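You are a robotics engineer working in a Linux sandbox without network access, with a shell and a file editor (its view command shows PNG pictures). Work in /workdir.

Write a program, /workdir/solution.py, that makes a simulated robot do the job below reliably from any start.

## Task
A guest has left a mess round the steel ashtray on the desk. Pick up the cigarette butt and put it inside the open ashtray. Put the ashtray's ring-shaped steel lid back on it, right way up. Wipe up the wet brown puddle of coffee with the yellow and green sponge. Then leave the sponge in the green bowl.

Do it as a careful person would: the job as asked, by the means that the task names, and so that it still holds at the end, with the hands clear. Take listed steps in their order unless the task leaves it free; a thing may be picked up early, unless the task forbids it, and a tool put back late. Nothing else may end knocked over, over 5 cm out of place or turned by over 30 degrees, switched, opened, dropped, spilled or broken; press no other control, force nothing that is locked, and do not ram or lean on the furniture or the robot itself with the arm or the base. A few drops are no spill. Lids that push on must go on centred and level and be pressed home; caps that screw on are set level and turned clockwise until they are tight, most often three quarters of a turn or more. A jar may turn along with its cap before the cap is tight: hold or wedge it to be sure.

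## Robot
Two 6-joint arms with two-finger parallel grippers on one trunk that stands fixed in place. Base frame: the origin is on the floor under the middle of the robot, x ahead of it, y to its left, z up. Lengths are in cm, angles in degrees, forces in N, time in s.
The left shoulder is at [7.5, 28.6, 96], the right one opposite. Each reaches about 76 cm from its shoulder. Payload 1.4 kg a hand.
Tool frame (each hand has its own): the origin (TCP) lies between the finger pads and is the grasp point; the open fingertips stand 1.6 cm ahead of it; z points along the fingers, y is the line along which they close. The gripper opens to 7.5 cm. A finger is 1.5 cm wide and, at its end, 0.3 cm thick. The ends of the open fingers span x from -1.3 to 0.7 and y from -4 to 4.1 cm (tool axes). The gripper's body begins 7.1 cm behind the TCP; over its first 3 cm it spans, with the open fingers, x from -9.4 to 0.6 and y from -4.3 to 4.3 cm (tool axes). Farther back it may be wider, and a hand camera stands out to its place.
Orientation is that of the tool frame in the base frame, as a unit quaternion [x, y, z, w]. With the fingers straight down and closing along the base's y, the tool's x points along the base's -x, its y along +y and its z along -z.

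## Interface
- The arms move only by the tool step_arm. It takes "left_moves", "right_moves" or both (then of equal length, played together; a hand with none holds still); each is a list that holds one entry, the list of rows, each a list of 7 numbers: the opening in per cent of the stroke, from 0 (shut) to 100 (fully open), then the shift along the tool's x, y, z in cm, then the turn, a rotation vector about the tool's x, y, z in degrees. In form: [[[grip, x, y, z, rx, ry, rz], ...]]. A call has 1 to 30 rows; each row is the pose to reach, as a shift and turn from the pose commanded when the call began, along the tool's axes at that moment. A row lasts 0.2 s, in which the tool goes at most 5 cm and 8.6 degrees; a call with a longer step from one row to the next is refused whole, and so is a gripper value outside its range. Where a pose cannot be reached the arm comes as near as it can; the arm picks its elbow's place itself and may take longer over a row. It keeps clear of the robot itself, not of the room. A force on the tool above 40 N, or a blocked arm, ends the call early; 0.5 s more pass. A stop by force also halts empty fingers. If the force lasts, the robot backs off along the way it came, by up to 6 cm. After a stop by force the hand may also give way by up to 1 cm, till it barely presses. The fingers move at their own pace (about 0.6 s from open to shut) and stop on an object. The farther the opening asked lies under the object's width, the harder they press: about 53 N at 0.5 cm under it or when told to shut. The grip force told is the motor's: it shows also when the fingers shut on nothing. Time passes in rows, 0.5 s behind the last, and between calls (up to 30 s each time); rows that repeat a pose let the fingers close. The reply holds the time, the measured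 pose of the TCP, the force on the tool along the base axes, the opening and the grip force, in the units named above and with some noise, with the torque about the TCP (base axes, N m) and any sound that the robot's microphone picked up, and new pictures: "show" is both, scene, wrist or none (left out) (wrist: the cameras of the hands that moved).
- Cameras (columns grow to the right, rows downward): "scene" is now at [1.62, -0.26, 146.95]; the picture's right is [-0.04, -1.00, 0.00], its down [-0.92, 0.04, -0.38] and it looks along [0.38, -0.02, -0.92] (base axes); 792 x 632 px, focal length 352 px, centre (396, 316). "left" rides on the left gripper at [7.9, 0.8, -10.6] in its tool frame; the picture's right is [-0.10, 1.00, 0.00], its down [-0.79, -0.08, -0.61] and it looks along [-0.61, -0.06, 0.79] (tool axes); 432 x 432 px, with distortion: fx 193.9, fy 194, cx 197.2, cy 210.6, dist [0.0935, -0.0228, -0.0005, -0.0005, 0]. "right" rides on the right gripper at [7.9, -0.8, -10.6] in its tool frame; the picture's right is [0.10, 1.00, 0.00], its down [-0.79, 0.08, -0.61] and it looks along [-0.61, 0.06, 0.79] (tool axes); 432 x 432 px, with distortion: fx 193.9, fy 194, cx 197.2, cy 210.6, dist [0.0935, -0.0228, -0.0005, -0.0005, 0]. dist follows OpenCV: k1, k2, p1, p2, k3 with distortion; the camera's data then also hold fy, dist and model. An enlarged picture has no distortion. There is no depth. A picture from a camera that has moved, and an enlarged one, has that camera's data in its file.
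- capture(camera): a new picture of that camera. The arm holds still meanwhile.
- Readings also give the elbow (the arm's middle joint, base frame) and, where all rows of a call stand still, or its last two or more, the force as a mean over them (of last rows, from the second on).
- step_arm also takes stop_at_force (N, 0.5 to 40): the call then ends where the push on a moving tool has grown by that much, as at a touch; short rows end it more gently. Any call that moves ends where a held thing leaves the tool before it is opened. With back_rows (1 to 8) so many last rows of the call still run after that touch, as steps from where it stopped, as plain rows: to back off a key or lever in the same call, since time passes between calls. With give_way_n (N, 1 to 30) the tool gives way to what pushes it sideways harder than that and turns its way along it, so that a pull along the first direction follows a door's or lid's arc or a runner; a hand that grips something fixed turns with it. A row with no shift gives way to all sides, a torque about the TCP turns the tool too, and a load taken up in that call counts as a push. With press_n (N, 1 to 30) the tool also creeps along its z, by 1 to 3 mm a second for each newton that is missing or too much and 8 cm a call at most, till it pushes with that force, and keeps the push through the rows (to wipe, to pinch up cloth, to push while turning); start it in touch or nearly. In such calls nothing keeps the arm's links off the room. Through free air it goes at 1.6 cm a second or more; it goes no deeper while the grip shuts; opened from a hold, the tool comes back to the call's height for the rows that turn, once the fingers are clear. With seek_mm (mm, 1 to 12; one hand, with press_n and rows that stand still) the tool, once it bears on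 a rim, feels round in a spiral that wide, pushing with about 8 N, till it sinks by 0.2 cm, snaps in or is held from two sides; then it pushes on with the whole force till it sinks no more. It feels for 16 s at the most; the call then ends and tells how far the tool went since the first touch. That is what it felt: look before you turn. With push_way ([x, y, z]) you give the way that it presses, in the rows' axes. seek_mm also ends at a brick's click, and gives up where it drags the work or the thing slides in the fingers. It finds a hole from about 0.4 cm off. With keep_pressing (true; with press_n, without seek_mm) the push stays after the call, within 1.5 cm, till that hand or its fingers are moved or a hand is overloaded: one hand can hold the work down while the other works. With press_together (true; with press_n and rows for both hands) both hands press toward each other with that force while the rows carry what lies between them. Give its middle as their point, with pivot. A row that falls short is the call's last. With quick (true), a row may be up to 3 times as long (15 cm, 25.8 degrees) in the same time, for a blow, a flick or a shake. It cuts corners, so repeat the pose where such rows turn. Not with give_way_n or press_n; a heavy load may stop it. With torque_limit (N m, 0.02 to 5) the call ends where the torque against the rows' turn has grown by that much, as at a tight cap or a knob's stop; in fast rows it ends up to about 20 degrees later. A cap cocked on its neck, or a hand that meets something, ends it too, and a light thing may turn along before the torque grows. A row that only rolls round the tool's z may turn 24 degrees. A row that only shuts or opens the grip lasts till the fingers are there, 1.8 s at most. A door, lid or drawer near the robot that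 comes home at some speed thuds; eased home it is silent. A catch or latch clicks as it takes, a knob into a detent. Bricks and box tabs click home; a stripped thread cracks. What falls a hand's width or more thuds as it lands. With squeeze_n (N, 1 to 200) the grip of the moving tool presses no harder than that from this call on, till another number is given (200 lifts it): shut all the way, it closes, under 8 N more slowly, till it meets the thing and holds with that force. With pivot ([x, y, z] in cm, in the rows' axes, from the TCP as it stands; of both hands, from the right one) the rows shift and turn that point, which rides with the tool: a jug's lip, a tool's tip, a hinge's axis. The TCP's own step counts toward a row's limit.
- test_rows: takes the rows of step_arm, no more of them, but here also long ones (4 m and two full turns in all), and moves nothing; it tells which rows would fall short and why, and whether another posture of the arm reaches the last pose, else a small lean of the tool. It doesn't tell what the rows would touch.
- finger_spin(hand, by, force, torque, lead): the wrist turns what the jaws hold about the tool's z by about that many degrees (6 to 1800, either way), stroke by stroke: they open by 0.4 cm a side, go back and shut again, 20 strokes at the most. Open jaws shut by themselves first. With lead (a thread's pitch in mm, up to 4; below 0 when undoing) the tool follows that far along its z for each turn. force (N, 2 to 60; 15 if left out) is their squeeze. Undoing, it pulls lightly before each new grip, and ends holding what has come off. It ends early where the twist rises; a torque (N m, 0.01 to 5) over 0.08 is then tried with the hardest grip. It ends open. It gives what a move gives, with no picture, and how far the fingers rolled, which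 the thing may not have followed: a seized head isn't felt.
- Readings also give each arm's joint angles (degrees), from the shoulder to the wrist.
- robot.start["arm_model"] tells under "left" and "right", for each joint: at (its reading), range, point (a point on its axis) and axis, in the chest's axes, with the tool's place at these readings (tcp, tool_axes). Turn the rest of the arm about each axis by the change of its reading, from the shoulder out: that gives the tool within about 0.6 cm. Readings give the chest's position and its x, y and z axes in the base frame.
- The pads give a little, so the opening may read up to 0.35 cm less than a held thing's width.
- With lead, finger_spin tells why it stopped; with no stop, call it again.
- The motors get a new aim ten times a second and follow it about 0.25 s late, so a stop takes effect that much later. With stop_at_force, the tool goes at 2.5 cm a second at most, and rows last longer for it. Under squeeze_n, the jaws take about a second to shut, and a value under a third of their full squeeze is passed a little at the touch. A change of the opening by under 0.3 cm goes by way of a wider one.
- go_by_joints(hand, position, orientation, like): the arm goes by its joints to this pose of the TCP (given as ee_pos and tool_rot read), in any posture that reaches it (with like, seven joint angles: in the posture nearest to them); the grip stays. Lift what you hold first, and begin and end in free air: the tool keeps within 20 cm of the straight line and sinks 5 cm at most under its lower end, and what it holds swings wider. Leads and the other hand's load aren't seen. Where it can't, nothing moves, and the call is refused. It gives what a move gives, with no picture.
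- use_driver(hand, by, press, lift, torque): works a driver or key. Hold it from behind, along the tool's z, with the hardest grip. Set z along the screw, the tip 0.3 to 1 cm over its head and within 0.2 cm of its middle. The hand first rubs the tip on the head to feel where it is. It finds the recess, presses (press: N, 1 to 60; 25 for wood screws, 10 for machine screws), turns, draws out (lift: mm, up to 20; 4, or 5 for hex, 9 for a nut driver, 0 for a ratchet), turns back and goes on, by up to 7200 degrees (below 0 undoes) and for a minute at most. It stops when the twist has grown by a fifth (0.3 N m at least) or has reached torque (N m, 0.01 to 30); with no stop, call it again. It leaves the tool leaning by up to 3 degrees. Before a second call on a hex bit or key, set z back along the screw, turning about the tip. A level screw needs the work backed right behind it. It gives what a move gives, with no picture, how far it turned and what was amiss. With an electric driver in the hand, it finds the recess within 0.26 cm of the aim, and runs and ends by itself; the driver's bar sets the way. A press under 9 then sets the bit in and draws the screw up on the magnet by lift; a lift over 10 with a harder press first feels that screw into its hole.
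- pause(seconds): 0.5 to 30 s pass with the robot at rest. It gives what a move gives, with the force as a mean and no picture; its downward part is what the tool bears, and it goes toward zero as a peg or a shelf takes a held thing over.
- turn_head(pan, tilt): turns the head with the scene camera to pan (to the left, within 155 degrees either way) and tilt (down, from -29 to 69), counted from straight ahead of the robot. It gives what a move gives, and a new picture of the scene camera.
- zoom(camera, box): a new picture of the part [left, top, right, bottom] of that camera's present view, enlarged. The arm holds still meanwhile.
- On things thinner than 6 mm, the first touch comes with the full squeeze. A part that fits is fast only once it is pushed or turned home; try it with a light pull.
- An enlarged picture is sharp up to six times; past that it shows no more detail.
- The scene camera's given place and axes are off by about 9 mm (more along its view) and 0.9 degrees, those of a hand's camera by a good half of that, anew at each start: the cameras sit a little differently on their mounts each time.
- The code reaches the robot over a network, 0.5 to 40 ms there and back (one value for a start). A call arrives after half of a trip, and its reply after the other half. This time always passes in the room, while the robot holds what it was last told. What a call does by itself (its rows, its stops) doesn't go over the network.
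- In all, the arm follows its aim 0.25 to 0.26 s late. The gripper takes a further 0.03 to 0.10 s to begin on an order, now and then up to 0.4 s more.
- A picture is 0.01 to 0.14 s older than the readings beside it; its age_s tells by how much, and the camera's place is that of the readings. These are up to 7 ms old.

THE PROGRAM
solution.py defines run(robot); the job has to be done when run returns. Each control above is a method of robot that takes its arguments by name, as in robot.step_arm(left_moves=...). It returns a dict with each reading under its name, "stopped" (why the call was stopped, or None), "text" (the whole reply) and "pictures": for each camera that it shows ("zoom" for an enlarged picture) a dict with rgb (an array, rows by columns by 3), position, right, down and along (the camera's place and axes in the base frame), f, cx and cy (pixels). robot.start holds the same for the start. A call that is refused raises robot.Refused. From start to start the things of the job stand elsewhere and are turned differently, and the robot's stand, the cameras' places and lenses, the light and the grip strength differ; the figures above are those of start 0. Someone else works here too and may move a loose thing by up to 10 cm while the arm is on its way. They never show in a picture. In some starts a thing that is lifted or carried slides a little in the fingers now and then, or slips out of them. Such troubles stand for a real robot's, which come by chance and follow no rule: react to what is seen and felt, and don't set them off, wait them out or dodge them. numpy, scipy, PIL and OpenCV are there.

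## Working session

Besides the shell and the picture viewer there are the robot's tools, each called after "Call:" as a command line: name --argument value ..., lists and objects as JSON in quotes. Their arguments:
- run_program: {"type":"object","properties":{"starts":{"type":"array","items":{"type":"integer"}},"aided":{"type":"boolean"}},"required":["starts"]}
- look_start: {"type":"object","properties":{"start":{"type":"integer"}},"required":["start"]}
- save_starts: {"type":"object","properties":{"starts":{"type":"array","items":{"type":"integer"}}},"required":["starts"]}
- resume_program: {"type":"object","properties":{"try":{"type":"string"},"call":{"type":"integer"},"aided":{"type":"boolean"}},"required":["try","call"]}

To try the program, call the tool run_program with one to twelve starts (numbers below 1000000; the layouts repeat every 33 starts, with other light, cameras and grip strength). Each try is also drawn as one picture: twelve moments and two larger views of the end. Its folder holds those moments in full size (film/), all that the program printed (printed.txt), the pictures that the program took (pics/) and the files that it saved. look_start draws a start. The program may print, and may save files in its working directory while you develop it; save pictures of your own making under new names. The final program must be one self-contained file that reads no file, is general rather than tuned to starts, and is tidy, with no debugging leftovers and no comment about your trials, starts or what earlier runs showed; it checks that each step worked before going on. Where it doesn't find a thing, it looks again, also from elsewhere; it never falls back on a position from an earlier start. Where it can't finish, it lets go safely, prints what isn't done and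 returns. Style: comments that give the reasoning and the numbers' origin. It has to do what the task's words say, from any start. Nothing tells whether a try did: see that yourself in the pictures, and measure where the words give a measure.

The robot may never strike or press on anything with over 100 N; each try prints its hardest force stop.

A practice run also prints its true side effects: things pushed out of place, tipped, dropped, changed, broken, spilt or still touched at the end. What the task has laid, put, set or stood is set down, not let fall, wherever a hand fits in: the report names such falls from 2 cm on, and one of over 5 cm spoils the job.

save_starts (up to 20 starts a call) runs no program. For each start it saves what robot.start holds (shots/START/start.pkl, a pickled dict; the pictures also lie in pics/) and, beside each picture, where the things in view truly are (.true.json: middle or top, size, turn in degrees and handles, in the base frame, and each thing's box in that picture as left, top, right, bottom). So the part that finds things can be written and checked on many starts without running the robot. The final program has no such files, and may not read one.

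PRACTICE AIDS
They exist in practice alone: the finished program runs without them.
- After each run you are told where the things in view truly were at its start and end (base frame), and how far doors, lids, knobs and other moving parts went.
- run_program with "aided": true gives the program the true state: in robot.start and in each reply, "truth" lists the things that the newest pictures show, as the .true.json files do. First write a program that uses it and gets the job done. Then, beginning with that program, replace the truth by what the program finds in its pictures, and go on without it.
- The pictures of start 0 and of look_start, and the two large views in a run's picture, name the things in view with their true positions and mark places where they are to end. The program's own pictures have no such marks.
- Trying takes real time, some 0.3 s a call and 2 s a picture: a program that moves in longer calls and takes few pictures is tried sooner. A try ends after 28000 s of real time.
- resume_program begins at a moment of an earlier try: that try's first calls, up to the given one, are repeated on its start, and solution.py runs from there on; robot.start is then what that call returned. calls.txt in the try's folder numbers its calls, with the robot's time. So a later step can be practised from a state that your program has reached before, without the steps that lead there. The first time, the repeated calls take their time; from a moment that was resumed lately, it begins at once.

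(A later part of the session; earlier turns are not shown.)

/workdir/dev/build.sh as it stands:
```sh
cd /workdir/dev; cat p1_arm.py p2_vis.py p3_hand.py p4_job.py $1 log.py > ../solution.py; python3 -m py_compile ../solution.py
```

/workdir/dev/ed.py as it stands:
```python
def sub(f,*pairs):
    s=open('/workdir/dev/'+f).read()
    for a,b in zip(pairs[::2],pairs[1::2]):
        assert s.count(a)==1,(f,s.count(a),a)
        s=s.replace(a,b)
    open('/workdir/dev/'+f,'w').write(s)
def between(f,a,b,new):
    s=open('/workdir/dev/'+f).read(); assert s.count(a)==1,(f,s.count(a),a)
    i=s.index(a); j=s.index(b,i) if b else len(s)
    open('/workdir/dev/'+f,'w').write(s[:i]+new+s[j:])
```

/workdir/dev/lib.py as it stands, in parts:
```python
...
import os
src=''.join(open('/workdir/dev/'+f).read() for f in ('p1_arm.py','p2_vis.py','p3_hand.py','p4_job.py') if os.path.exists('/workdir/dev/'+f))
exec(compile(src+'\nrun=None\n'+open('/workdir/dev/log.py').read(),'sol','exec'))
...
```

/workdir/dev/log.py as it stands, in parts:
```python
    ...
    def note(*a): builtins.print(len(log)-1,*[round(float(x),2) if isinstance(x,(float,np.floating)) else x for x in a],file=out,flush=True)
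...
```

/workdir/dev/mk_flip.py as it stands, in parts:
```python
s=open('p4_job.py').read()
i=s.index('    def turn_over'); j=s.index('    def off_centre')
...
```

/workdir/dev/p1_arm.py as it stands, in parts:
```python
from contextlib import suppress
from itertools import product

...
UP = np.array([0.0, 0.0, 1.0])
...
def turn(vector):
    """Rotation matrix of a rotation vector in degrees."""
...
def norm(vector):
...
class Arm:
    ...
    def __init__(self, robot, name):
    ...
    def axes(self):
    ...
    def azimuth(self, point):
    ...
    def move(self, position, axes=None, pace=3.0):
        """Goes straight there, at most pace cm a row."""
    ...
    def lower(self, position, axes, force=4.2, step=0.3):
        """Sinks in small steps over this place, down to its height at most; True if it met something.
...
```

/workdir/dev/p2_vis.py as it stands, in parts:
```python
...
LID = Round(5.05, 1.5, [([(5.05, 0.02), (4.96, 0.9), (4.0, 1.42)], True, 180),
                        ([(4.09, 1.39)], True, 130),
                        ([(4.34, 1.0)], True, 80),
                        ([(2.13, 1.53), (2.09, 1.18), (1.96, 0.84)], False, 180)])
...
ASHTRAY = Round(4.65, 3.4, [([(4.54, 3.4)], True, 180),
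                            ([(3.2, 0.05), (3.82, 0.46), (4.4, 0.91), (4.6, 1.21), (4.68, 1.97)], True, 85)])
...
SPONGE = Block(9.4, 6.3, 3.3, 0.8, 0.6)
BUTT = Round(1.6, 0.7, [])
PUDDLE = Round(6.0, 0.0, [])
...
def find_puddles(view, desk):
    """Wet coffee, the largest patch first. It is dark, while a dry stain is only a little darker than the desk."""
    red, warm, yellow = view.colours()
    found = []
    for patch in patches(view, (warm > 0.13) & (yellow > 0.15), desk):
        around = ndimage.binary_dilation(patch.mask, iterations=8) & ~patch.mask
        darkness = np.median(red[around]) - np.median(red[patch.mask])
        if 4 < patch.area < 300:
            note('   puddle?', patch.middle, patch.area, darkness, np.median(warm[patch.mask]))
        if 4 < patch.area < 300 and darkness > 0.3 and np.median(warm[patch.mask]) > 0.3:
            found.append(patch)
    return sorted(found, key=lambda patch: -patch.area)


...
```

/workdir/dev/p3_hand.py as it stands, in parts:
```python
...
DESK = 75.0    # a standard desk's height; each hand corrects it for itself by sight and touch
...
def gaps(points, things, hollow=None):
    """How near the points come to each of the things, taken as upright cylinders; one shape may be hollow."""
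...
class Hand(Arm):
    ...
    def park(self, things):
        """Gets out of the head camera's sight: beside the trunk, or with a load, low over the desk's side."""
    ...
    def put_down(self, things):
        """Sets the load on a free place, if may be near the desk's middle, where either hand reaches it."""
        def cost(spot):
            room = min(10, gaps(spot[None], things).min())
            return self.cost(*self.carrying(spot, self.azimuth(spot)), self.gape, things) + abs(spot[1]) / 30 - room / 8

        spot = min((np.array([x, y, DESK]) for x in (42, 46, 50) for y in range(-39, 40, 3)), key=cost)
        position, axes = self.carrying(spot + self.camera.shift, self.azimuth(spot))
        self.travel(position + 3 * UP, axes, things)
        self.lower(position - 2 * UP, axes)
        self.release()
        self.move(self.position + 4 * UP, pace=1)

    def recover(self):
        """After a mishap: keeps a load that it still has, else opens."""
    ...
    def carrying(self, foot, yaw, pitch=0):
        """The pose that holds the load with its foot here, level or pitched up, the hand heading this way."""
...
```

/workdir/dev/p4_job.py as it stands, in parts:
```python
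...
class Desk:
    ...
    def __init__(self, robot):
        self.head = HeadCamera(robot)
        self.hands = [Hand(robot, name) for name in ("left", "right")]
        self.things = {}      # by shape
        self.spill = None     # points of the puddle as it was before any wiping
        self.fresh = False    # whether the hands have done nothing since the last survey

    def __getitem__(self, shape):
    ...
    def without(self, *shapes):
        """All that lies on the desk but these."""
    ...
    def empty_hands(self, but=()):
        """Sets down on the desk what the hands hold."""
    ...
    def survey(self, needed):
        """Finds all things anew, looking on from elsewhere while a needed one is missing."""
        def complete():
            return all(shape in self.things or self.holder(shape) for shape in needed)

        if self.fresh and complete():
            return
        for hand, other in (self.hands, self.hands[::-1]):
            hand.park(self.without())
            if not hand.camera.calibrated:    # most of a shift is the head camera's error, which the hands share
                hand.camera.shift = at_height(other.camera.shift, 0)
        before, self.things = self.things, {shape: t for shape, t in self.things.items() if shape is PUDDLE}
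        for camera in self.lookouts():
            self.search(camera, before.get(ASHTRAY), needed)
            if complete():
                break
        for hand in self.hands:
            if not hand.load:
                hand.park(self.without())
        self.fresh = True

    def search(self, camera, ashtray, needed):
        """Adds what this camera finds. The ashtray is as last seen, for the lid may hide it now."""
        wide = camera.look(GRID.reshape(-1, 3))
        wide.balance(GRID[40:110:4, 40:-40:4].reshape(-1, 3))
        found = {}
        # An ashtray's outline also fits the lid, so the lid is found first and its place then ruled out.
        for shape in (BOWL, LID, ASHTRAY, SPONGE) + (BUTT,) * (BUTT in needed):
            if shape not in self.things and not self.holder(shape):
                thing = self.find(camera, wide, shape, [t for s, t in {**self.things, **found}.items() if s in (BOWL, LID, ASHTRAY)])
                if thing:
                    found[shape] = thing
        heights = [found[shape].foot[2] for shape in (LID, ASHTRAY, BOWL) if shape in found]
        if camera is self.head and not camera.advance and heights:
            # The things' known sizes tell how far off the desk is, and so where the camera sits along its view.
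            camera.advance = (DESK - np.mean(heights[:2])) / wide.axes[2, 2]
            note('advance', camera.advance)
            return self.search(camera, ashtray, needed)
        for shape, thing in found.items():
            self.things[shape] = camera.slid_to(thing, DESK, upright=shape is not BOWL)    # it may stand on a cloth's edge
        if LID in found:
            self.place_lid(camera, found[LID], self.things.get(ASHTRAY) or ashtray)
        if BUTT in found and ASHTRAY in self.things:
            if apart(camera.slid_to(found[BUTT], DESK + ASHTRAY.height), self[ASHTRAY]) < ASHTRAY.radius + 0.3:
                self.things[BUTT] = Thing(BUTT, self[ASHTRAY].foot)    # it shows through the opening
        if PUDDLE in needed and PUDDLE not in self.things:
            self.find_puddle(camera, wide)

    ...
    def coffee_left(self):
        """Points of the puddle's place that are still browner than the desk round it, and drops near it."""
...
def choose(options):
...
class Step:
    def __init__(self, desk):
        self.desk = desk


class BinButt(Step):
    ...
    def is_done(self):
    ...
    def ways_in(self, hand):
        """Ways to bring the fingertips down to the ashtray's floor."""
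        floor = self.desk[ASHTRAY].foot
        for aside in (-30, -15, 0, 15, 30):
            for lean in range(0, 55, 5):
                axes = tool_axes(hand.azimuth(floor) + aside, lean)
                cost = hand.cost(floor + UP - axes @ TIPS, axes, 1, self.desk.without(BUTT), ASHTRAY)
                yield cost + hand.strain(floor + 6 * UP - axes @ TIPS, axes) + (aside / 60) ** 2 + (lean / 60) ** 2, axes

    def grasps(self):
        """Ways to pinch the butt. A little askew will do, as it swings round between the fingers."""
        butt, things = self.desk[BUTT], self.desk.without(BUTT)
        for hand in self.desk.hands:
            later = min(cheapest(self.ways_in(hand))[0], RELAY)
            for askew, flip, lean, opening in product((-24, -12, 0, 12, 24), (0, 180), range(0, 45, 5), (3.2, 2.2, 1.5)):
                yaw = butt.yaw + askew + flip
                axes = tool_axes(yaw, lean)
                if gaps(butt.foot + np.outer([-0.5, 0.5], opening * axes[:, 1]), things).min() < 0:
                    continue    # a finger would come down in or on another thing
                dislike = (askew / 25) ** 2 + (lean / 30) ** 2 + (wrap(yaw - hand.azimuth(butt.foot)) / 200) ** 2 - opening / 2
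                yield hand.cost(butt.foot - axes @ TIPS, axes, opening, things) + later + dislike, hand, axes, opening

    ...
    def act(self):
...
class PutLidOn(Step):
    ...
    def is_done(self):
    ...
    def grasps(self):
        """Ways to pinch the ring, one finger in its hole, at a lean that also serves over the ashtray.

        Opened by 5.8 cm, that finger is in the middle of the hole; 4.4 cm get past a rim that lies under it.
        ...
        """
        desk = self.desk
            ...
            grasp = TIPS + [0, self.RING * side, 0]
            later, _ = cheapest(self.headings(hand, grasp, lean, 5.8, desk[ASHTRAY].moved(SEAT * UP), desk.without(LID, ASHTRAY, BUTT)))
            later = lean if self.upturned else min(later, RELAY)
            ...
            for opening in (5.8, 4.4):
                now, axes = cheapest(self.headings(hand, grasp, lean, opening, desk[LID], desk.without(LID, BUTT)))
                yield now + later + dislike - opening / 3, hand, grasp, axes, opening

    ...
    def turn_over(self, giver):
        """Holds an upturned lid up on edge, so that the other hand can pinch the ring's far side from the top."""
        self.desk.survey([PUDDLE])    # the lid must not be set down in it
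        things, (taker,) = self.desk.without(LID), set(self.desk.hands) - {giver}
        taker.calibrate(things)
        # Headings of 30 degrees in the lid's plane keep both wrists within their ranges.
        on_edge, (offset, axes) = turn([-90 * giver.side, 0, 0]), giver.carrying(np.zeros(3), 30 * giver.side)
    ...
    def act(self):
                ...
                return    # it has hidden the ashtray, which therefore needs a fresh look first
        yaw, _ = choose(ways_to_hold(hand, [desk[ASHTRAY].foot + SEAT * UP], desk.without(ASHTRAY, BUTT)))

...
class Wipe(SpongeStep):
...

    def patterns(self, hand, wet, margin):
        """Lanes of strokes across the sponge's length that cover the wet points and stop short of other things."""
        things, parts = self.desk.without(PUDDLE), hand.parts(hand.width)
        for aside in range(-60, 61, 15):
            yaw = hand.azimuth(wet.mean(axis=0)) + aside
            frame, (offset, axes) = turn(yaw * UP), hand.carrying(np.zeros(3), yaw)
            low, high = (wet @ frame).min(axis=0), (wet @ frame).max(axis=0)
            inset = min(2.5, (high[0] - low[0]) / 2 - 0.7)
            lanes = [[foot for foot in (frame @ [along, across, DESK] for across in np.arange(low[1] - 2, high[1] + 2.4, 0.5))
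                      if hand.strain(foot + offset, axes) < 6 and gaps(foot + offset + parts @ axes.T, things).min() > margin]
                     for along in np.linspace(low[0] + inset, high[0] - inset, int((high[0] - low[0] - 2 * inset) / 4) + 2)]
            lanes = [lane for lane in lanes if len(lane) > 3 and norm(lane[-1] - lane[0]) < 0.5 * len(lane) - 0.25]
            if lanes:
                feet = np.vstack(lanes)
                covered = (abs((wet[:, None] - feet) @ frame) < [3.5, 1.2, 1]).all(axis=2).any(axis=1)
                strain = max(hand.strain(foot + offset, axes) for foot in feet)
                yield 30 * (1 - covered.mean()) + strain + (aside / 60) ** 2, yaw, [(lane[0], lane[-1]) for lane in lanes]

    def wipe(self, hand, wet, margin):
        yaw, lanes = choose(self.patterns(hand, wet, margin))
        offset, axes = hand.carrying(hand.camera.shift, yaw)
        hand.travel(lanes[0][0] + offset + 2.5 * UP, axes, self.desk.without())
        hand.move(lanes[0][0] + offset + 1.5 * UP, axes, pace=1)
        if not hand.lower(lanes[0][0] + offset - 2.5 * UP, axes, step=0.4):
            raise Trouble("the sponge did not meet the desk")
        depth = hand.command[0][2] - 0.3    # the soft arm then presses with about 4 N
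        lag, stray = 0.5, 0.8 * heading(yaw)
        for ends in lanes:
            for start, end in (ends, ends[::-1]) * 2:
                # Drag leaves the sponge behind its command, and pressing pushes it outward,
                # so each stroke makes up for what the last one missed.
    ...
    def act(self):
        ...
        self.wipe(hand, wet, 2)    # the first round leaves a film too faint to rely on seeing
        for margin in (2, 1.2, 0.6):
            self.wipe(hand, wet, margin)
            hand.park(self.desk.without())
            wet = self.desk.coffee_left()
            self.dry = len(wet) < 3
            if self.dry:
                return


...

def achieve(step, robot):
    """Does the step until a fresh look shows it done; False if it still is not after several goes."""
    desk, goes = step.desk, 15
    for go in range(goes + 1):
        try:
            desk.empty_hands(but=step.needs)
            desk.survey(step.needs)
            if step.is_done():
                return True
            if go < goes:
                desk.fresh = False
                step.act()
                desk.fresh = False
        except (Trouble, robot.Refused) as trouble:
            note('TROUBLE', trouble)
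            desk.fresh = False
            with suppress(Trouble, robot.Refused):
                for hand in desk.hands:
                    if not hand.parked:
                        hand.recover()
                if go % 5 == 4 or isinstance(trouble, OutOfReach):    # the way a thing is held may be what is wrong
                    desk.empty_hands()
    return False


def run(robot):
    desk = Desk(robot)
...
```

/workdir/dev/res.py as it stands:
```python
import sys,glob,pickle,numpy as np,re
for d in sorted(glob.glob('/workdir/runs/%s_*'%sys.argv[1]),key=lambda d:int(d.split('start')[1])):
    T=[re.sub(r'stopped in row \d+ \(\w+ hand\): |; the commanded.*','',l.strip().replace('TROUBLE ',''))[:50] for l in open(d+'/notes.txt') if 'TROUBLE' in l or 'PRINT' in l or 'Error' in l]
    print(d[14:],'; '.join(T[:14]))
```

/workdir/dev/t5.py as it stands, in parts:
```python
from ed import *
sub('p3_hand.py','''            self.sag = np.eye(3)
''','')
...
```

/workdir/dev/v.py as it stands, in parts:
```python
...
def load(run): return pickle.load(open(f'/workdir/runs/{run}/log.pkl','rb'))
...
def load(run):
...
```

View /workdir/runs/026_start70/film.png

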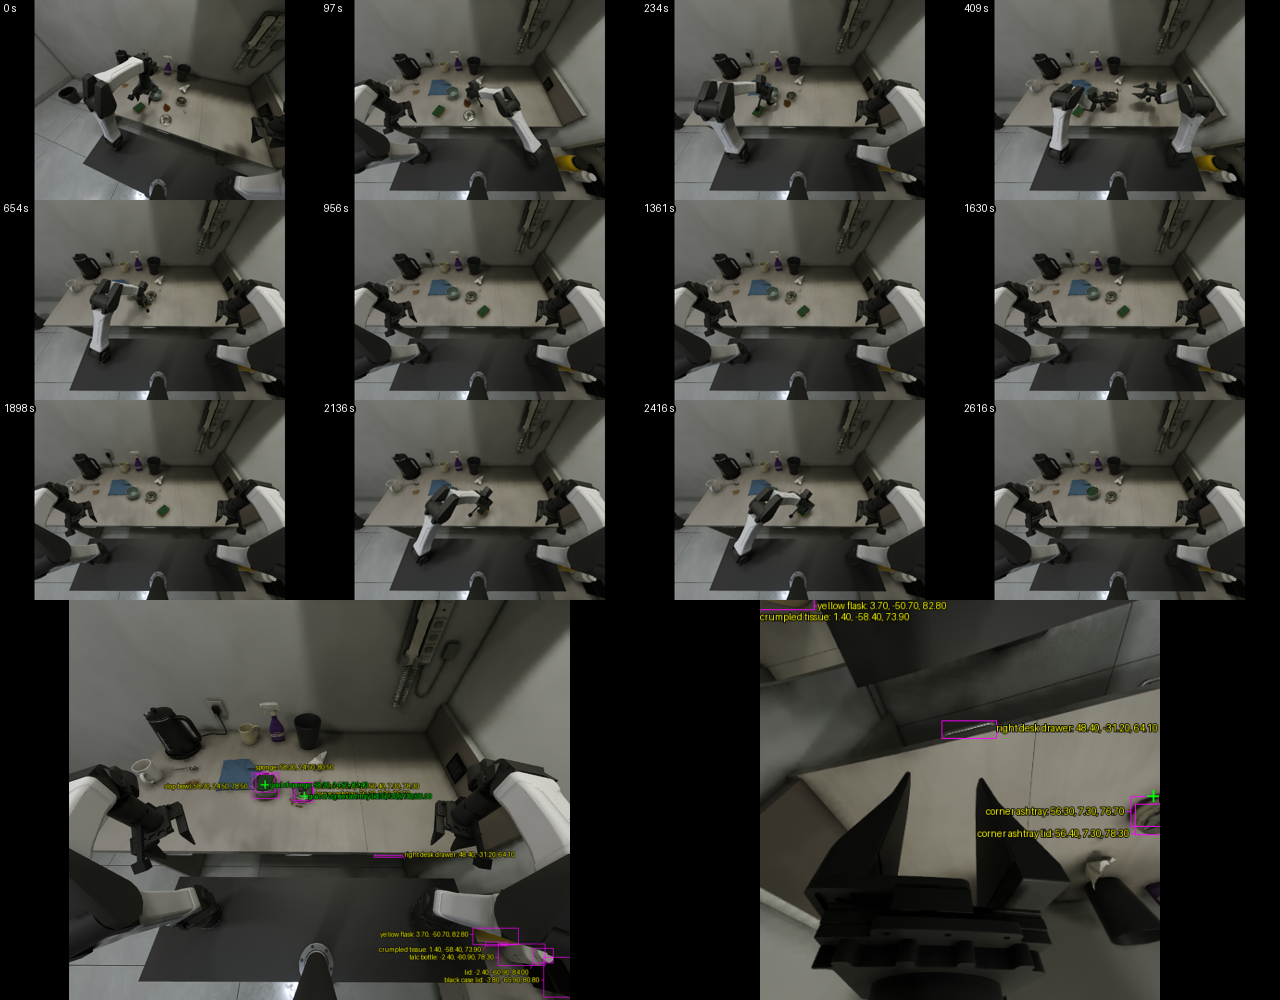

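```bash
cd /workdir/dev; python3 moves.py 026_start70 | cut -c1-110; grep 'film\|STOP' ../runs/026_start70/notes.txt | cut -c1-150 | (head -4; echo ...; tail -6);  grep 'STOP' ../runs/026_start70/notes.txt | cut -c1-150; awk '$1>=128 && $1<=139' ../runs/026_start70/notes.txt | cut -c1-140; sed -n 530,545p ../runs/026_start70/calls.txt | grep zoom
```

```text
  026_start70 20->21 ashtray [59.8 -0.3 76.7] [56.4  7.3 76.7] 0 [20.7 40.3 98. ] [51.6 -5.4 82.8]
  026_start70 1745->1746 bowl [58.7 24.4 78.9] [58.3 24.5 78.5] 0 [58.7 23.9 82.7] [ 22.9 -36.1  98. ]
434 film [-1.4  32.94 63.35 66.09] [-4.03 -3.21 63.1  70.83]
461 film [-1.3  14.28 61.38 62.52] [-3.66 -2.92 21.01 48.42]
488 film [-1.04  1.91 42.36 50.3 ] [-3.39 -2.63 20.04 49.07]
542 film [-0.9   3.05 48.14 49.72] [-3.55 -2.66 18.6  48.64]
...
563 STOP stopped in row 1 (left hand): the force on the tool passed its limit at 40 N (the readings 6.69 0.2 [-2.08  2.89  9.08]
671 STOP stopped in row 4 (left hand): the held thing left the tool; the commanded pose is now the  3.84 7.1 [0.2 0.7 0.9]
1123 STOP stopped in row 5 (left hand): the held thing left the tool; the commanded pose is now the  3.84 8.1 [-1.7  2.2 -0.1]
128   fit 30 ashtray head [57.54  7.75 75.71] n [-0.86 -0.12] d [-0.61  0.    0.71] s 0.8 true [56.4, 7.3, 76.7] 0
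129   fit 31 sponge head [41.9  34.74 75.1 ] n [-0.22 -1.69] d [-0.12 -0.01  0.1 ] s 0.93 true [40.2, 34.1, 76.6] None
129    puddle? [51.22 10.44 75.  ] 23.35 0.47 0.38
133    side True 0.5 0.34
133   fit 32 lid hand [45.24  0.06 92.86] n [-1.09 57.28] d [ 0.13 -0.05 -0.03] s 0.5 true [46.4, 1.3, 91.3] 91
133 load [ 0.07 -3.37  1.96] [-0.43  0.02 -0.9 ] 3.33
136    side False 0.6 0.54
136   fit 33 lid hand [44.32  1.39 92.11] n [ -1.24 -56.88] d [-0.52 -2.1  -1.17] s 0.54 true [46.4, 1.3, 91.3] 91
139 TROUBLE the other hand does not see the lid's top
542 789.8 s zoom
```

```bash
cd /workdir/dev; cat > b17.py <<'EOF'
from lib import *
L=pickle.load(open('/workdir/runs/026_start70/log.pkl','rb'))
def P(i): return cv2.imdecode(list(L[i][2]['pictures'].values())[0]['png'],1)[:,:,::-1]
i0=[i for i in range(12) if L[i][0]=='zoom'][0]
ims=[cv2.resize(P(i0)[230:400,230:443],(528,421),interpolation=cv2.INTER_CUBIC)]+[cv2.resize(P(i),(528,421)) for i in (130,434,542)]
cv2.imwrite('a.png',(255*(np.vstack([np.hstack(ims[:2]),np.hstack(ims[2:])])/255)**.8).astype('uint8'))
for i in range(556,567): print(i,L[i][0],L[i][2].get('left_ee_pos'),L[i][2].get('left_force'),L[i][2].get('left_width'),(L[i][2].get('stopped') or '')[:200])
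print([t for t in L[130][2]['truth'] if 'ash' not in t['name']])
EOF
python3 b17.py
```

```text
556 step_arm [40.0, -3.12, 78.66] [0.0, 0.7, 3.6] 3.76 
557 step_arm [40.04, -3.13, 78.53] [-0.5, 0.5, 4.3] 3.76 
558 step_arm [40.06, -3.17, 78.36] [-1.9, 1.5, 4.4] 3.76 
559 step_arm [40.07, -3.18, 78.24] [-1.3, 1.8, 4.7] 3.75 
560 step_arm [40.08, -3.22, 78.11] [-0.9, 1.4, 6.3] 3.75 
561 step_arm [40.12, -3.22, 77.96] [-1.3, 1.9, 6.8] 3.75 
562 step_arm [40.16, -3.27, 77.86] [-2.1, 2.2, 8.4] 3.75 
563 step_arm [40.52, -3.04, 77.84] [1.5, -1.1, 2.9] 6.69 stopped in row 1 (left hand): the force on the tool passed its limit at 40 N (the readings are from after the stop); the commanded pose is now the measured one
564 step_arm [40.47, -2.91, 87.43] [0.3, 0.7, -3.0] 7.48 
565 step_arm [20.81, 40.27, 97.54] [-1.6, -1.3, -0.5] 7.48 
566 turn_head [20.81, 40.27, 97.54] [-0.8, -1.2, -1.7] 7.48 
[{'name': 'cigarette butt', 'centre': [56.5, 7.7, 75.8], 'size': [3.2, 0.9, 0.7], 'yaw': 33.0, 'tilt': 0, 'foot_top_z': [75.4, 76.1]}, {'name': 'sponge', 'centre': [40.2, 34.1, 76.6], 'corners': [[43.0, 29.5, 75.3], [45.5, 34.9, 76.7], [37.4, 38.7, 77.9], [34.9, 33.3, 75.3]], 'top_z': 78.2}, {'name': 'slop bowl', 'centre': [58.2, 24.5, 78.5], 'size': [11.6, 11.3, 7.0], 'yaw': -27.0, 'tilt': 0, 'foot_top_z': [75.0, 82.0]}, {'name': 'middle desk drawer', 'centre': [48.0, 8.5, 63.8], 'handles': [[30.1, 8.5, 65.4]], 'moves': 'slides', 'axis': [-1.0, 0.0, 0.0], 'now': 0.0, 'shut_open': [0.0, 29.0]}, {'name': 'yellow flask', 'centre': [3.7, -50.7, 82.8], 'size': [7.6, 7.6, 21.2], 'yaw': 180.0, 'tilt': 0, 'foot_top_z': [72.2, 93.4]}, {'name': 'cleaning cloth', 'centre': [68.8, 40.2, 75.5], 'corners': [[58.8, 28.8, 75.4], [71.4, 29.6, 76.1], [78.3, 51.6, 75.5], [57.8, 49.6, 75.3]], 'top_z': 77.0, 'own_corners':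 [[57.8, 49.6, 75.3], [58.8, 28.8, 75.4], [72.1, 37.9, 75.9], [78.3, 51.6, 75.5]], 'lies_open': 0.88}, {'name': 'used napkin', 'centre': [77.7, -0.6, 77.0], 'corners': [[78.7, -4.1, 81.9], [85.0, -0.5, 75.1], [77.1, 5.7, 75.3], [70.5, -1.0, 78.7]], 'top_z': 82.4, 'own_corners': [[70.5, -1.0, 78.7], [77.1, 5.7, 75.3], [85.0, -0.5, 75.1], [79.2, -3.9, 82.4]], 'lies_open': 0.58}, {'name': 'lid', 'centre': [-2.4, -60.9, 84.0], 'size': [3.4, 3.4, 1.6], 'yaw': -130.0, 'tilt': 0, 'foot_top_z': [83.2, 84.8]}, {'name': 'crumpled tissue', 'centre': [1.4, -58.4, 73.9], 'corners': [[1.1, -62.6, 74.5], [4.9, -60.7, 75.7], [3.9, -54.4, 73.8], [-0.7, -54.7, 74.2]], 'top_z': 77.2, 'own_corners': [[-0.3, -54.6, 76.3], [3.9, -54.4, 73.8], [4.9, -60.7, 75.7], [1.1, -61.8, 77.2]], 'lies_open': 0.55}, {'name': 'talc bottle', 'centre': [-2.4, -60.9, 78.3], 'size': [5.4, 5.4, 12.3], 'yaw': -130.0, 'tilt': 0, 'foot_top_z': [72.2, 84.5]}, {'name': 'right desk drawer', 'centre': [48.4, -31.2, 64.1], 'handles': [[30.1, -31.2, 65.4]], 'moves': 'slides', 'axis': [-1.0, 0.0, 0.0], 'now': 0.0, 'shut_open': [0.0, 29.0]}, {'name': 'black case lid', 'centre': [-3.8, -65.9, 80.8], 'moves': 'turns', 'axis': [1.0, 0.0, 0.0], 'pivot': [-3.8, -67.7, 79.2], 'now': -0.0, 'shut_open': [0.0, 120.0]}]
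```

View /workdir/dev/a.png

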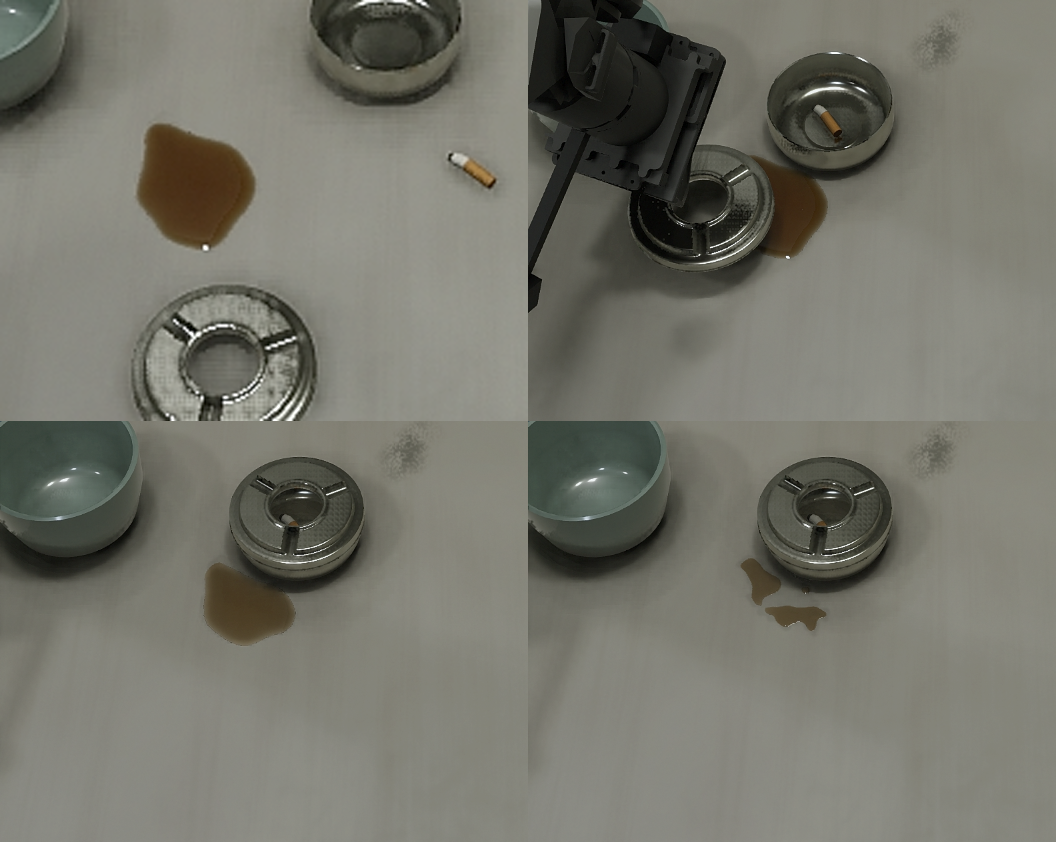

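```bash
cd /workdir/dev; cat > b18.py <<'EOF'
import glob,re,numpy as np
def vec(l,k=0): return np.array([float(x) for x in re.findall(r'\[([^\]]*)\]',l)[k].replace(',',' ').split()])
out={}
for f in sorted(glob.glob('/workdir/runs/0[12]*/notes.txt')):
    if f[14:17] not in ('011','012','014','018','020','021','026'): continue
    P=None;A=[];B=[]
    for l in open(f):
        if 'puddle?' in l and P is None:
            a,d,w=map(float,l.split(']')[1].split())
            if d>.3 and w>.3: P=vec(l);area=a;dw=(d,w)
        if ' fit ' in l and ' head ' in l and 'true' in l and float(l.split(' s ')[1].split()[0])>.62:
            if 'ashtray head' in l: A.append(vec(l))
            if 'bowl head' in l: B.append(vec(l))
    if P is None: continue
    d=lambda a,b:np.linalg.norm((a-b)[:2])
    s=int(f.split('start')[1].split('/')[0])
    out.setdefault(s%33,[]).append('%d: A%.0f%s B%.0f%s w%.2f'%(s,d(A[0],P),'>%.0f'%d(A[-1],P) if d(A[0],A[-1])>3 else '',d(B[0],P),'>%.0f'%d(B[-1],P) if d(B[0],B[-1])>3 else '',dw[1]))
for k in sorted(out): print(' | '.join(out[k]))
EOF
python3 b18.py; cat ../runs/0[12]*/notes.txt | grep 'puddle?' | awk -F']' '{print $2}' | awk '{printf "%.2f/%.2f\n",$2,$3}' | sort -u | tr '\n' ' '
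```

```text
33: A22 B14 w0.43
34: A22 B20 w0.44 | 67: A22 B21 w0.46
35: A25 B17 w0.46
36: A18 B23 w0.48 | 36: A18 B23 w0.48 | 69: A18 B23 w0.41
4: A16 B16 w0.44 | 37: A15 B16 w0.42 | 70: A14>7 B17 w0.38
38: A15 B19 w0.48 | 38: A14 B20 w0.46 | 71: A15 B19 w0.48
39: A26 B25 w0.45 | 72: A26 B25 w0.45
40: A23 B25 w0.54
41: A19 B23 w0.46 | 41: A19 B23 w0.45
9: A19>21 B23 w0.35 | 9: A18 B23 w0.47 | 42: A19 B23 w0.46 | 75: A18 B23 w0.49
43: A19 B22 w0.44
11: A23 B22 w0.45 | 11: A22 B22 w0.45 | 44: A23 B21 w0.45
45: A18 B24 w0.48
13: A16 B26 w0.45 | 13: A16 B26 w0.45 | 46: A16 B26 w0.44
14: A19 B22 w0.61 | 47: A19 B21 w0.56
15: A14 B19 w0.48 | 48: A13 B18 w0.48
16: A21 B15 w0.44 | 49: A22 B14 w0.48
17: A20 B24 w0.46 | 50: A20>30 B23 w0.50
18: A20 B20 w0.56 | 51: A20 B18 w0.64
19: A21 B20 w0.54 | 52: A22 B20 w0.54
0.17/0.22 0.17/0.23 0.18/0.22 0.18/0.23 0.18/0.24 0.19/0.22 0.19/0.23 0.20/0.22 0.20/0.23 0.20/0.24 0.21/0.25 0.47/0.38 0.59/0.31 0.60/0.45 0.63/0.41 0.63/0.46 0.64/0.35 0.67/0.41 0.67/0.47 0.67/0.50 0.69/0.44 0.69/0.48 0.69/0.50 0.69/0.54 0.70/0.44 0.70/0.45 0.70/0.46 0.70/0.50 0.70/0.52 0.71/0.42 0.71/0.43 0.71/0.45 0.71/0.46 0.71/0.48 0.71/0.51 0.72/0.43 0.72/0.44 0.72/0.45 0.72/0.46 0.72/0.53 0.73/0.43 0.73/0.44 0.73/0.45 0.73/0.46 0.73/0.48 0.74/0.45 0.74/0.46 0.74/0.47 0.74/0.48 0.74/0.49 0.74/0.50 0.74/0.51 0.75/0.46 0.75/0.48 0.75/0.57 0.76/0.49 0.76/0.54 0.77/0.48 0.79/0.54 0.79/0.55 0.79/0.56 0.81/0.54 0.81/0.66 0.83/0.54 0.83/0.56 0.86/0.54 0.86/0.56 0.86/0.61 0.89/0.64 0.96/0.68 
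```

```bash
cd /workdir/dev; python3 - <<'EOF'
from ed import *
sub('p1_arm.py','from itertools import product','from itertools import groupby, product')
sub('p2_vis.py','np.median(warm[patch.mask]) > 0.3:','np.median(warm[patch.mask]) > 0.28:')
between('p4_job.py','    def patterns(self','    def wipe(self','''    def patterns(self, hand, wet, margin):
        """For each heading, the two lanes of strokes that bring the wet points farthest under the sponge.

        Strokes run across the sponge's length, and stop this margin short of other things.
        """
        things, parts = self.desk.without(PUDDLE), hand.parts(hand.width)
        run_up = 6 - 2 * margin    # in a tight place, a stroke may have room on one side only

        def is_free(foot):
            position = frame @ foot + offset
            return gaps(position + parts @ axes.T, things).min() > margin and hand.strain(position, axes) < 6

        for aside in range(-60, 61, 15):
            yaw = hand.azimuth(wet.mean(axis=0)) + aside
            frame, (offset, axes) = turn(yaw * UP), hand.carrying(np.zeros(3), yaw)
            spots, lanes = wet @ frame, []
            low, high = spots.min(axis=0), spots.max(axis=0)
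            for along in np.arange(low[0] - 4, high[0] + 4, 0.5):
                feet = [[along, across, DESK] for across in np.arange(low[1] - run_up, high[1] + run_up + 0.4, 0.5)]
                runs = [list(run) for free, run in groupby(feet, is_free) if free]
                lanes += [np.array([run[0], run[-1]]) for run in runs if len(run) > 4]
            if lanes:
                inside = [([SPONGE.length / 2, SPONGE.width / 2] - abs(spots - np.clip(spots, *lane))[:, :2]).min(axis=1) for lane in lanes]
                missed = np.exp(-np.maximum(inside, 0) / 0.6)    # the sponge's rounded edge takes up little
                left = missed @ missed.T / len(wet)
                ends = np.array([lanes[i] for i in np.unravel_index(left.argmin(), left.shape)]) @ frame.T
                strain = max(hand.strain(foot + offset, axes) for foot in ends.reshape(-1, 3))
                yield 30 * left.min() + strain + (aside / 60) ** 2, yaw, ends

''')
sub('p4_job.py',
'''        yaw, lanes = choose(self.patterns(hand, wet, margin))
''','''        yaw, lanes = choose(self.patterns(hand, wet, margin))
        note('lanes', margin, len(wet), wet.mean(axis=0), yaw, lanes[..., :2].ravel())
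''',
'''        for margin in (2, 1.2, 0.6):
            self.wipe(hand, wet, margin)
            hand.park(self.desk.without())
            wet = self.desk.coffee_left()
            self.dry = len(wet) < 3
            if self.dry:
                return
''','''        for margin in (2, 1.5, 1, 0.5, 0, 0, -0.5, -0.5):    # at last it may brush a thing that stands at the coffee's edge
            self.wipe(hand, wet, margin)
            hand.park(self.desk.without())
            wet = self.desk.coffee_left()
            self.dry = len(wet) < 3
            if self.dry:
                return
        self.goes = 0    # more would only shove that thing out of its place
''',
'''    def __init__(self, desk):
        self.desk = desk
''','''    def __init__(self, desk):
        self.desk = desk
        self.goes = 15    # still allowed; a slip or a thing moved by someone else costs one
''',
'''        if PUDDLE in needed and PUDDLE not in self.things:''','''        if PUDDLE not in self.things:''',
'''        self.desk.survey([PUDDLE])    # the lid must not be set down in it
        things, (taker,) = self.desk.without(LID), set(self.desk.hands) - {giver}
''','''        things, (taker,) = self.desk.without(LID), set(self.desk.hands) - {giver}
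        giver.park(things)
''',
'axes, 1, self.desk.without(BUTT), ASHTRAY)','axes, 1, self.desk.without(BUTT, PUDDLE), ASHTRAY)',
'self.desk[BUTT], self.desk.without(BUTT)','self.desk[BUTT], self.desk.without(BUTT, PUDDLE)',
'desk.without(LID, ASHTRAY, BUTT)','desk.without(LID, ASHTRAY, BUTT, PUDDLE)',
'desk.without(LID, BUTT))','desk.without(LID, BUTT, PUDDLE))',
'desk.without(ASHTRAY, BUTT)','desk.without(ASHTRAY, BUTT, PUDDLE)')
between('p4_job.py','def achieve(','def run(robot)','''def achieve(step, robot):
    """Does the step until a fresh look shows it done; False if it still is not when its goes are used up."""
    desk = step.desk
    while step.goes >= 0:
        step.goes -= 1
        try:
            desk.empty_hands(but=step.needs)
            desk.survey(step.needs)
            if step.is_done():
                desk.fresh = True
                return True
            if step.goes >= 0:
                step.act()
        except (Trouble, robot.Refused) as trouble:
            note('TROUBLE', trouble)
            with suppress(Trouble, robot.Refused):
                for hand in desk.hands:
                    if not hand.parked:
                        hand.recover()
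                if step.goes % 5 == 0 or isinstance(trouble, OutOfReach):    # the way a thing is held may be what is wrong
                    desk.empty_hands()
        desk.fresh = False
    return False


''')
sub('p4_job.py','''        self.fresh = True

''','''
''','''                self.fresh = False
                hand.put_down''','''                self.fresh = False
                hand.put_down''')
sub('p3_hand.py','''        self.lower(position - 2 * UP, axes)
''','''        self.lower(position - 2 * UP, axes)
        self.move(self.position + 0.2 * UP)    # else the pressing fingers would drop onto the desk as they open
''')
EOF
grep -n 'fresh' p4_job.py; grep -n 'advance\|plan sponge' ../runs/026_start70/notes.txt | head -3;  sed -n 355,375p ../runs/026_start70/calls.txt | tr '\n' ';'
```

```text
19:        self.fresh = False    # whether the hands have done nothing since the last survey
37:                self.fresh = False
57:        if self.fresh and complete():
383:                return    # it has hidden the ashtray, which therefore needs a fresh look first
571:    """Does the step until a fresh look shows it done; False if it still is not when its goes are used up."""
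579:                desk.fresh = True
591:        desk.fresh = False
8:9 advance -0.27
342:376 plan sponge left 25 [ 11.54  25.46 130.65  -1.98 -16.56  33.19]
502:572 plan sponge left 25 [-39.73  43.    98.42  10.4   -1.64   3.3 ]
355 508.9 s zoom;356 509.1 s zoom;357 509.4 s zoom;358 512.5 s step_arm;359 512.5 s zoom;360 513.2 s zoom;361 514.7 s step_arm;362 515.8 s step_arm;363 515.8 s zoom;364 518.6 s step_arm;365 520.3 s step_arm;366 522.3 s step_arm;367 524.4 s step_arm;368 526.1 s step_arm;369 530.2 s step_arm;370 531.3 s turn_head;371 531.3 s zoom;372 531.8 s zoom;373 532.7 s zoom;374 533.3 s zoom;375 533.6 s zoom;
```

```bash
cd /workdir/dev; python3 - <<'EOF'
from ed import *
sub('p4_job.py','''    def __init__(self, desk):
        self.desk = desk
        self.goes = 15    # still allowed; a slip or a thing moved by someone else costs one
''','''    hopeless = False

    def __init__(self, desk):
        self.desk = desk
''','self.goes = 0    # more','self.hopeless = True    # more')
between('p4_job.py','def achieve(','def run(robot)','''def achieve(step, robot, goes=15):
    """Does the step until a fresh look shows it done. Each slip, or thing moved by someone else, costs a go."""
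    desk = step.desk
    for go in range(goes + 1):
        try:
            desk.empty_hands(but=step.needs)
            desk.survey(step.needs)
            if step.is_done() or step.hopeless or go == goes:
                desk.fresh = True
                return step.is_done()
            step.act()
        except (Trouble, robot.Refused) as trouble:
            note('TROUBLE', trouble)
            with suppress(Trouble, robot.Refused):
                for hand in desk.hands:
                    if not hand.parked:
                        hand.recover()
                if go % 5 == 4 or isinstance(trouble, OutOfReach):    # the way a thing is held may be what is wrong
                    desk.empty_hands()
        desk.fresh = False
    return False


''')
EOF
sh build.sh
```

```text
(no output)
```

Call:
run_program --starts '[70,50,66]' --aided true

```text
start 70: the program ran to its end; ended at 445 s after 308 calls; force stops 0; side effects: none; picture: runs/027_start70/film.png
truly, at the start (base frame, cm): cigarette butt middle [50.3, -5.5, 75.4], turned 47.0 degrees; corner ashtray middle [59.8, -0.3, 76.7], turned -29.0 degrees; corner ashtray lid middle [37.2, 8.3, 75.7], turned 172.0 degrees; sponge middle [40.2, 34.1, 76.6]; slop bowl middle [58.2, 24.5, 78.5], turned -27.0 degrees; right desk drawer middle [48.4, -31.2, 64.1], slid to 0.0 (shut 0.0, open 29.0); middle desk drawer middle [48.0, 8.5, 63.8], slid to 0.0 (shut 0.0, open 29.0)
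truly, at the end (base frame, cm): cigarette butt middle [53.0, 1.9, 75.8], turned 30.0 degrees; corner ashtray middle [52.8, 1.5, 76.7], turned -26.0 degrees; corner ashtray lid middle [52.9, 1.5, 78.3], turned 175.0 degrees; sponge middle [58.2, 24.4, 80.6]; slop bowl middle [58.2, 24.5, 78.5], turned -27.0 degrees; yellow flask middle [3.7, -50.7, 82.8], turned 180.0 degrees; lid middle [-2.4, -60.9, 84.0], turned -130.0 degrees; crumpled tissue middle [1.4, -58.4, 73.9], its own corners [[-0.3, -54.6, 76.3], [3.9, -54.4, 73.8], [4.9, -60.7, 75.7], [1.1, -61.8, 77.2]], 55% lying open; talc bottle middle [-2.4, -60.9, 78.3], turned -130.0 degrees; right desk drawer middle [48.4, -31.2, 64.1], slid to 0.0 (shut 0.0, open 29.0); black case lid middle [-3.8, -65.9, 80.8], turned to -0.0 degrees (shut 0.0, open 120.0)
truly, parts that move: right desk drawer slides from 0 (shut) to 290 (open) mm: 0 at the start, 0 to 0 on the way, 0 at the end; middle desk drawer slides from 0 (shut) to 290 (open) mm: 0 at the start, 0 to 0 on the way, 0 at the end; black case lid turns from 0 (shut) to 120 (open) degrees: -0 at the start, -0 to -0 on the way, -0 at the end; socket switch turns from -7 (shut) to 7 (open) degrees: -7 at the start, -7 to -7 on the way, -7 at the end; left desk drawer slides from 0 (shut) to 290 (open) mm: 0 at the start, 0 to 0 on the way, 0 at the end; surface cleaner bottle trigger turns from 0 (shut) to 20 (open) degrees: -0 at the start, -0 to -0 on the way, -0 at the end

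start 50: the program ran to its end; ended at 296 s after 201 calls; force stops 0; side effects: none; picture: runs/027_start50/film.png
truly, at the start (base frame, cm): cigarette butt middle [43.4, -27.7, 75.4], turned 43.0 degrees; corner ashtray middle [49.3, -17.9, 76.7], turned 88.0 degrees; corner ashtray lid middle [37.7, 1.6, 75.7], turned -87.0 degrees; sponge middle [40.1, 22.9, 76.6]; slop bowl middle [68.0, 20.7, 78.9], turned 89.0 degrees
truly, at the end (base frame, cm): cigarette butt middle [50.1, -17.9, 75.8], turned 13.0 degrees; corner ashtray middle [49.3, -17.9, 76.7], turned 87.0 degrees; corner ashtray lid middle [49.2, -17.9, 78.3], turned -110.0 degrees; sponge middle [68.0, 20.5, 81.2]; slop bowl middle [68.0, 20.7, 78.9], turned 89.0 degrees; yellow flask middle [8.7, -60.7, 82.8], turned -180.0 degrees
truly, parts that move: right desk drawer slides from 0 (shut) to 290 (open) mm: 0 at the start, 0 to 0 on the way, 0 at the end; middle desk drawer slides from 0 (shut) to 290 (open) mm: 0 at the start, 0 to 0 on the way, 0 at the end; left desk drawer slides from 0 (shut) to 290 (open) mm: 0 at the start, 0 to 0 on the way, 0 at the end; kettle switch turns from 0 (shut) to 14 (open) degrees: 0 at the start, 0 to 0 on the way, 0 at the end; surface cleaner bottle trigger turns from 0 (shut) to 20 (open) degrees: -0 at the start, -0 to -0 on the way, -0 at the end

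start 66: the program ran to its end; ended at 372 s after 254 calls; force stops 0; side effects: none; picture: runs/027_start66/film.png
truly, at the start (base frame, cm): cigarette butt middle [47.0, -25.9, 75.4], turned 108.0 degrees; corner ashtray middle [53.6, -15.8, 76.7], turned 149.0 degrees; corner ashtray lid middle [37.9, -5.3, 75.7], turned 171.0 degrees; sponge middle [37.5, 20.9, 76.6]; slop bowl middle [53.7, 19.2, 78.5], turned 179.0 degrees; yellow flask middle [3.7, -55.7, 82.8], turned -180.0 degrees; middle desk drawer middle [48.0, 3.5, 63.8], slid to 0.0 (shut 0.0, open 29.0); right desk drawer middle [48.4, -36.2, 64.1], slid to 0.0 (shut 0.0, open 29.0)
truly, at the end (base frame, cm): cigarette butt middle [53.3, -15.7, 75.8], turned -165.0 degrees; corner ashtray middle [53.7, -15.8, 76.7], turned 150.0 degrees; corner ashtray lid middle [53.8, -15.8, 78.3], turned 162.0 degrees; sponge middle [53.7, 19.2, 80.1]; slop bowl middle [53.7, 19.2, 78.5], turned 179.0 degrees; yellow flask middle [3.7, -55.7, 82.8], turned -180.0 degrees; right desk drawer middle [48.4, -36.2, 64.1], slid to 0.0 (shut 0.0, open 29.0); talc bottle middle [-2.4, -65.9, 78.3], turned -130.0 degrees
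truly, parts that move: middle desk drawer slides from 0 (shut) to 290 (open) mm: 0 at the start, 0 to 0 on the way, 0 at the end; right desk drawer slides from 0 (shut) to 290 (open) mm: 0 at the start, 0 to 0 on the way, 0 at the end; socket switch turns from -7 (shut) to 7 (open) degrees: -7 at the start, -7 to -7 on the way, -7 at the end; left desk drawer slides from 0 (shut) to 290 (open) mm: 0 at the start, 0 to 0 on the way, 0 at the end; kettle switch turns from 0 (shut) to 14 (open) degrees: 0 at the start, 0 to 0 on the way, 0 at the end; surface cleaner bottle trigger turns from 0 (shut) to 20 (open) degrees: -0 at the start, -0 to -0 on the way, -0 at the end
```

```bash
cd /workdir/dev; python3 res.py 027; for s in 70 50 66; do grep 'lanes\|film\|cpu' ../runs/027_start$s/notes.txt | cut -c1-150; python3 moves.py 027_start$s | cut -c1-100; done
```

```text
027_start50 59 a thing seems to have been moved
027_start66 59 a thing seems to have been moved
027_start70 62 a thing seems to have been moved
156 lanes 2 350 [51.   11.58 75.  ] 7.74 [50.8  11.54 50.13 16.49 51.3  11.61 50.69 16.06]
173 lanes 2 350 [51.   11.58 75.  ] 7.74 [50.8  11.54 50.13 16.49 51.3  11.61 50.69 16.06]
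197 film [-0.75  0.27 24.04 42.99] [-3.34 -2.7   1.45  5.05]
197 lanes 1.5 41 [50.53  8.42 75.  ] 19.14 [49.42 10.1  48.76 11.98 49.42 10.1  48.76 11.98]
223 film [-0.79  0.31  1.72 21.38] [-3.38 -2.63  1.43  4.63]
223 lanes 1 12 [49.57  8.27 75.  ] -41.5 [44.33  6.89 50.3  13.63 44.33  6.89 50.3  13.63]
248 film [-0.94  0.27  3.82  4.77] [-3.44 -2.64  1.35  4.87]
248 lanes 0.5 18 [51.07  8.37 75.  ] 4.37 [51.97  9.82 51.67 13.81 51.97  9.82 51.67 13.81]
274 film [-0.86  0.33  1.5   1.89] [-3.41 -2.59  1.44  4.75]
308 cpu 37.77
  027_start70 21->22 ashtray [59.8 -0.3 76.7] [52.5  1.3 76.7] 0 [20.7 40.3 98. ] [51.6 -5.4 82.8]
128 lanes 2 373 [54.99  1.59 75.  ] -30.11 [51.68 -3.82 57.95  6.99 51.68 -3.82 57.95  6.99]
147 lanes 2 373 [54.99  1.59 75.  ] -30.11 [51.68 -3.82 57.95  6.99 51.68 -3.82 57.95  6.99]
166 film [-0.61  0.15  0.98  1.17] [-2.36 -1.37  1.33  1.9 ]
201 cpu 38.64
  027_start50 190->191 bowl [68.2 20.5 79. ] [68.  20.7 78.9] 2 [67.4 20.3 82. ] [ 22.6 -36.1  98. ]
131 lanes 2 345 [48.81  4.99 75.  ] -15.29 [46.96 -0.24 48.81  6.51 47.45 -0.38 49.29  6.38]
149 lanes 2 345 [48.81  4.99 75.  ] -15.29 [46.96 -0.24 48.81  6.51 47.45 -0.38 49.29  6.38]
169 film [-0.83  0.08 14.1  50.84] [-2.42 -1.65  0.89  1.76]
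169 lanes 1.5 35 [52.35  7.22 75.  ] -11.17 [50.38  3.51 50.96  6.46 50.38  3.51 50.96  6.46]
193 film [-0.81  0.07  3.5  16.76] [-2.45 -1.6   0.87  1.92]
193 lanes 1 18 [52.53  6.91 75.  ] -11.39 [50.5   2.33 51.39  6.74 50.5   2.33 51.39  6.74]
217 film [-0.81  0.01  1.54  2.34] [-2.36 -1.61  0.89  1.47]
254 cpu 39.74
```

```bash
cd /workdir/dev; python3 - <<'EOF'
from ed import *
sub('p4_job.py','''np.exp(-np.maximum(inside, 0) / 0.6)    # the sponge's rounded edge takes up little
                left = missed @ missed.T / len(wet)
''','''np.exp(-np.maximum(inside, 0) ** 2 / 3)    # the outermost centimetre of the sponge takes up little
                left = np.minimum(missed[:, None], missed).mean(axis=2)
''','run_up = 6 - 2 * margin    # in a tight place, a stroke may have room on one side only','run_up = 2 if margin >= 2 else 4.5    # in a tight place, a stroke may have room on one side only')
EOF
sh build.sh; python3 mk_res.py 026_start70 -0.27 57.7,7.75 Wipe; sh build.sh x_res.py
```

```text
(no output)
```

Call:
resume_program --try "026_start70" --call 369 --aided true

```text
start 70: the program ran to its end; ended at 969 s after 247 calls; force stops 0; side effects: sponge is still touched; picture: runs/028_start70/film.png
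truly, at the start (base frame, cm): cigarette butt middle [50.3, -5.5, 75.4], turned 47.0 degrees; corner ashtray middle [59.8, -0.3, 76.7], turned -29.0 degrees; corner ashtray lid middle [37.2, 8.3, 75.7], turned 172.0 degrees; sponge middle [40.2, 34.1, 76.6]; slop bowl middle [58.2, 24.5, 78.5], turned -27.0 degrees; right desk drawer middle [48.4, -31.2, 64.1], slid to 0.0 (shut 0.0, open 29.0); middle desk drawer middle [48.0, 8.5, 63.8], slid to 0.0 (shut 0.0, open 29.0)
truly, at the end (base frame, cm): cigarette butt middle [57.4, 7.2, 75.8], turned 30.0 degrees; corner ashtray middle [57.3, 6.8, 76.7], turned -38.0 degrees; corner ashtray lid middle [57.3, 6.7, 78.3], turned 173.0 degrees; sponge middle [47.2, 37.3, 78.9]; slop bowl middle [58.2, 24.6, 78.5], turned -28.0 degrees; cleaning cloth middle [68.8, 40.2, 75.5], its own corners [[57.8, 49.6, 75.3], [58.8, 28.8, 75.3], [72.1, 37.9, 75.9], [78.3, 51.6, 75.5]], 88% lying open; left desk drawer middle [48.0, 61.3, 63.8], slid to 0.0 (shut 0.0, open 29.0); yellow flask middle [3.7, -50.7, 82.8], turned 180.0 degrees; middle desk drawer middle [48.0, 8.5, 63.8], slid to 0.0 (shut 0.0, open 29.0); lid middle [-2.4, -60.9, 84.0], turned -130.0 degrees; teaspoon middle [72.0, 70.0, 75.7], turned -88.0 degrees; crumpled tissue middle [1.4, -58.4, 73.9], its own corners [[-0.3, -54.6, 76.3], [3.9, -54.4, 73.8], [4.9, -60.7, 75.7], [1.1, -61.8, 77.2]], 55% lying open; talc bottle middle [-2.4, -60.9, 78.3], turned -130.0 degrees; right desk drawer middle [48.4, -31.2, 64.1], slid to 0.0 (shut 0.0, open 29.0); black case lid middle [-3.8, -65.9, 80.8], turned to -0.0 degrees (shut 0.0, open 120.0)
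truly, parts that move: right desk drawer slides from 0 (shut) to 290 (open) mm: 0 at the start, 0 to 0 on the way, 0 at the end; middle desk drawer slides from 0 (shut) to 290 (open) mm: 0 at the start, 0 to 0 on the way, 0 at the end; socket switch turns from -7 (shut) to 7 (open) degrees: -7 at the start, -7 to -7 on the way, -7 at the end; surface cleaner bottle trigger turns from 0 (shut) to 20 (open) degrees: -0 at the start, -0 to -0 on the way, -0 at the end; black case lid turns from 0 (shut) to 120 (open) degrees: -0 at the start, -0 to -0 on the way, -0 at the end; left desk drawer slides from 0 (shut) to 290 (open) mm: 0 at the start, 0 to 0 on the way, 0 at the end
False
```

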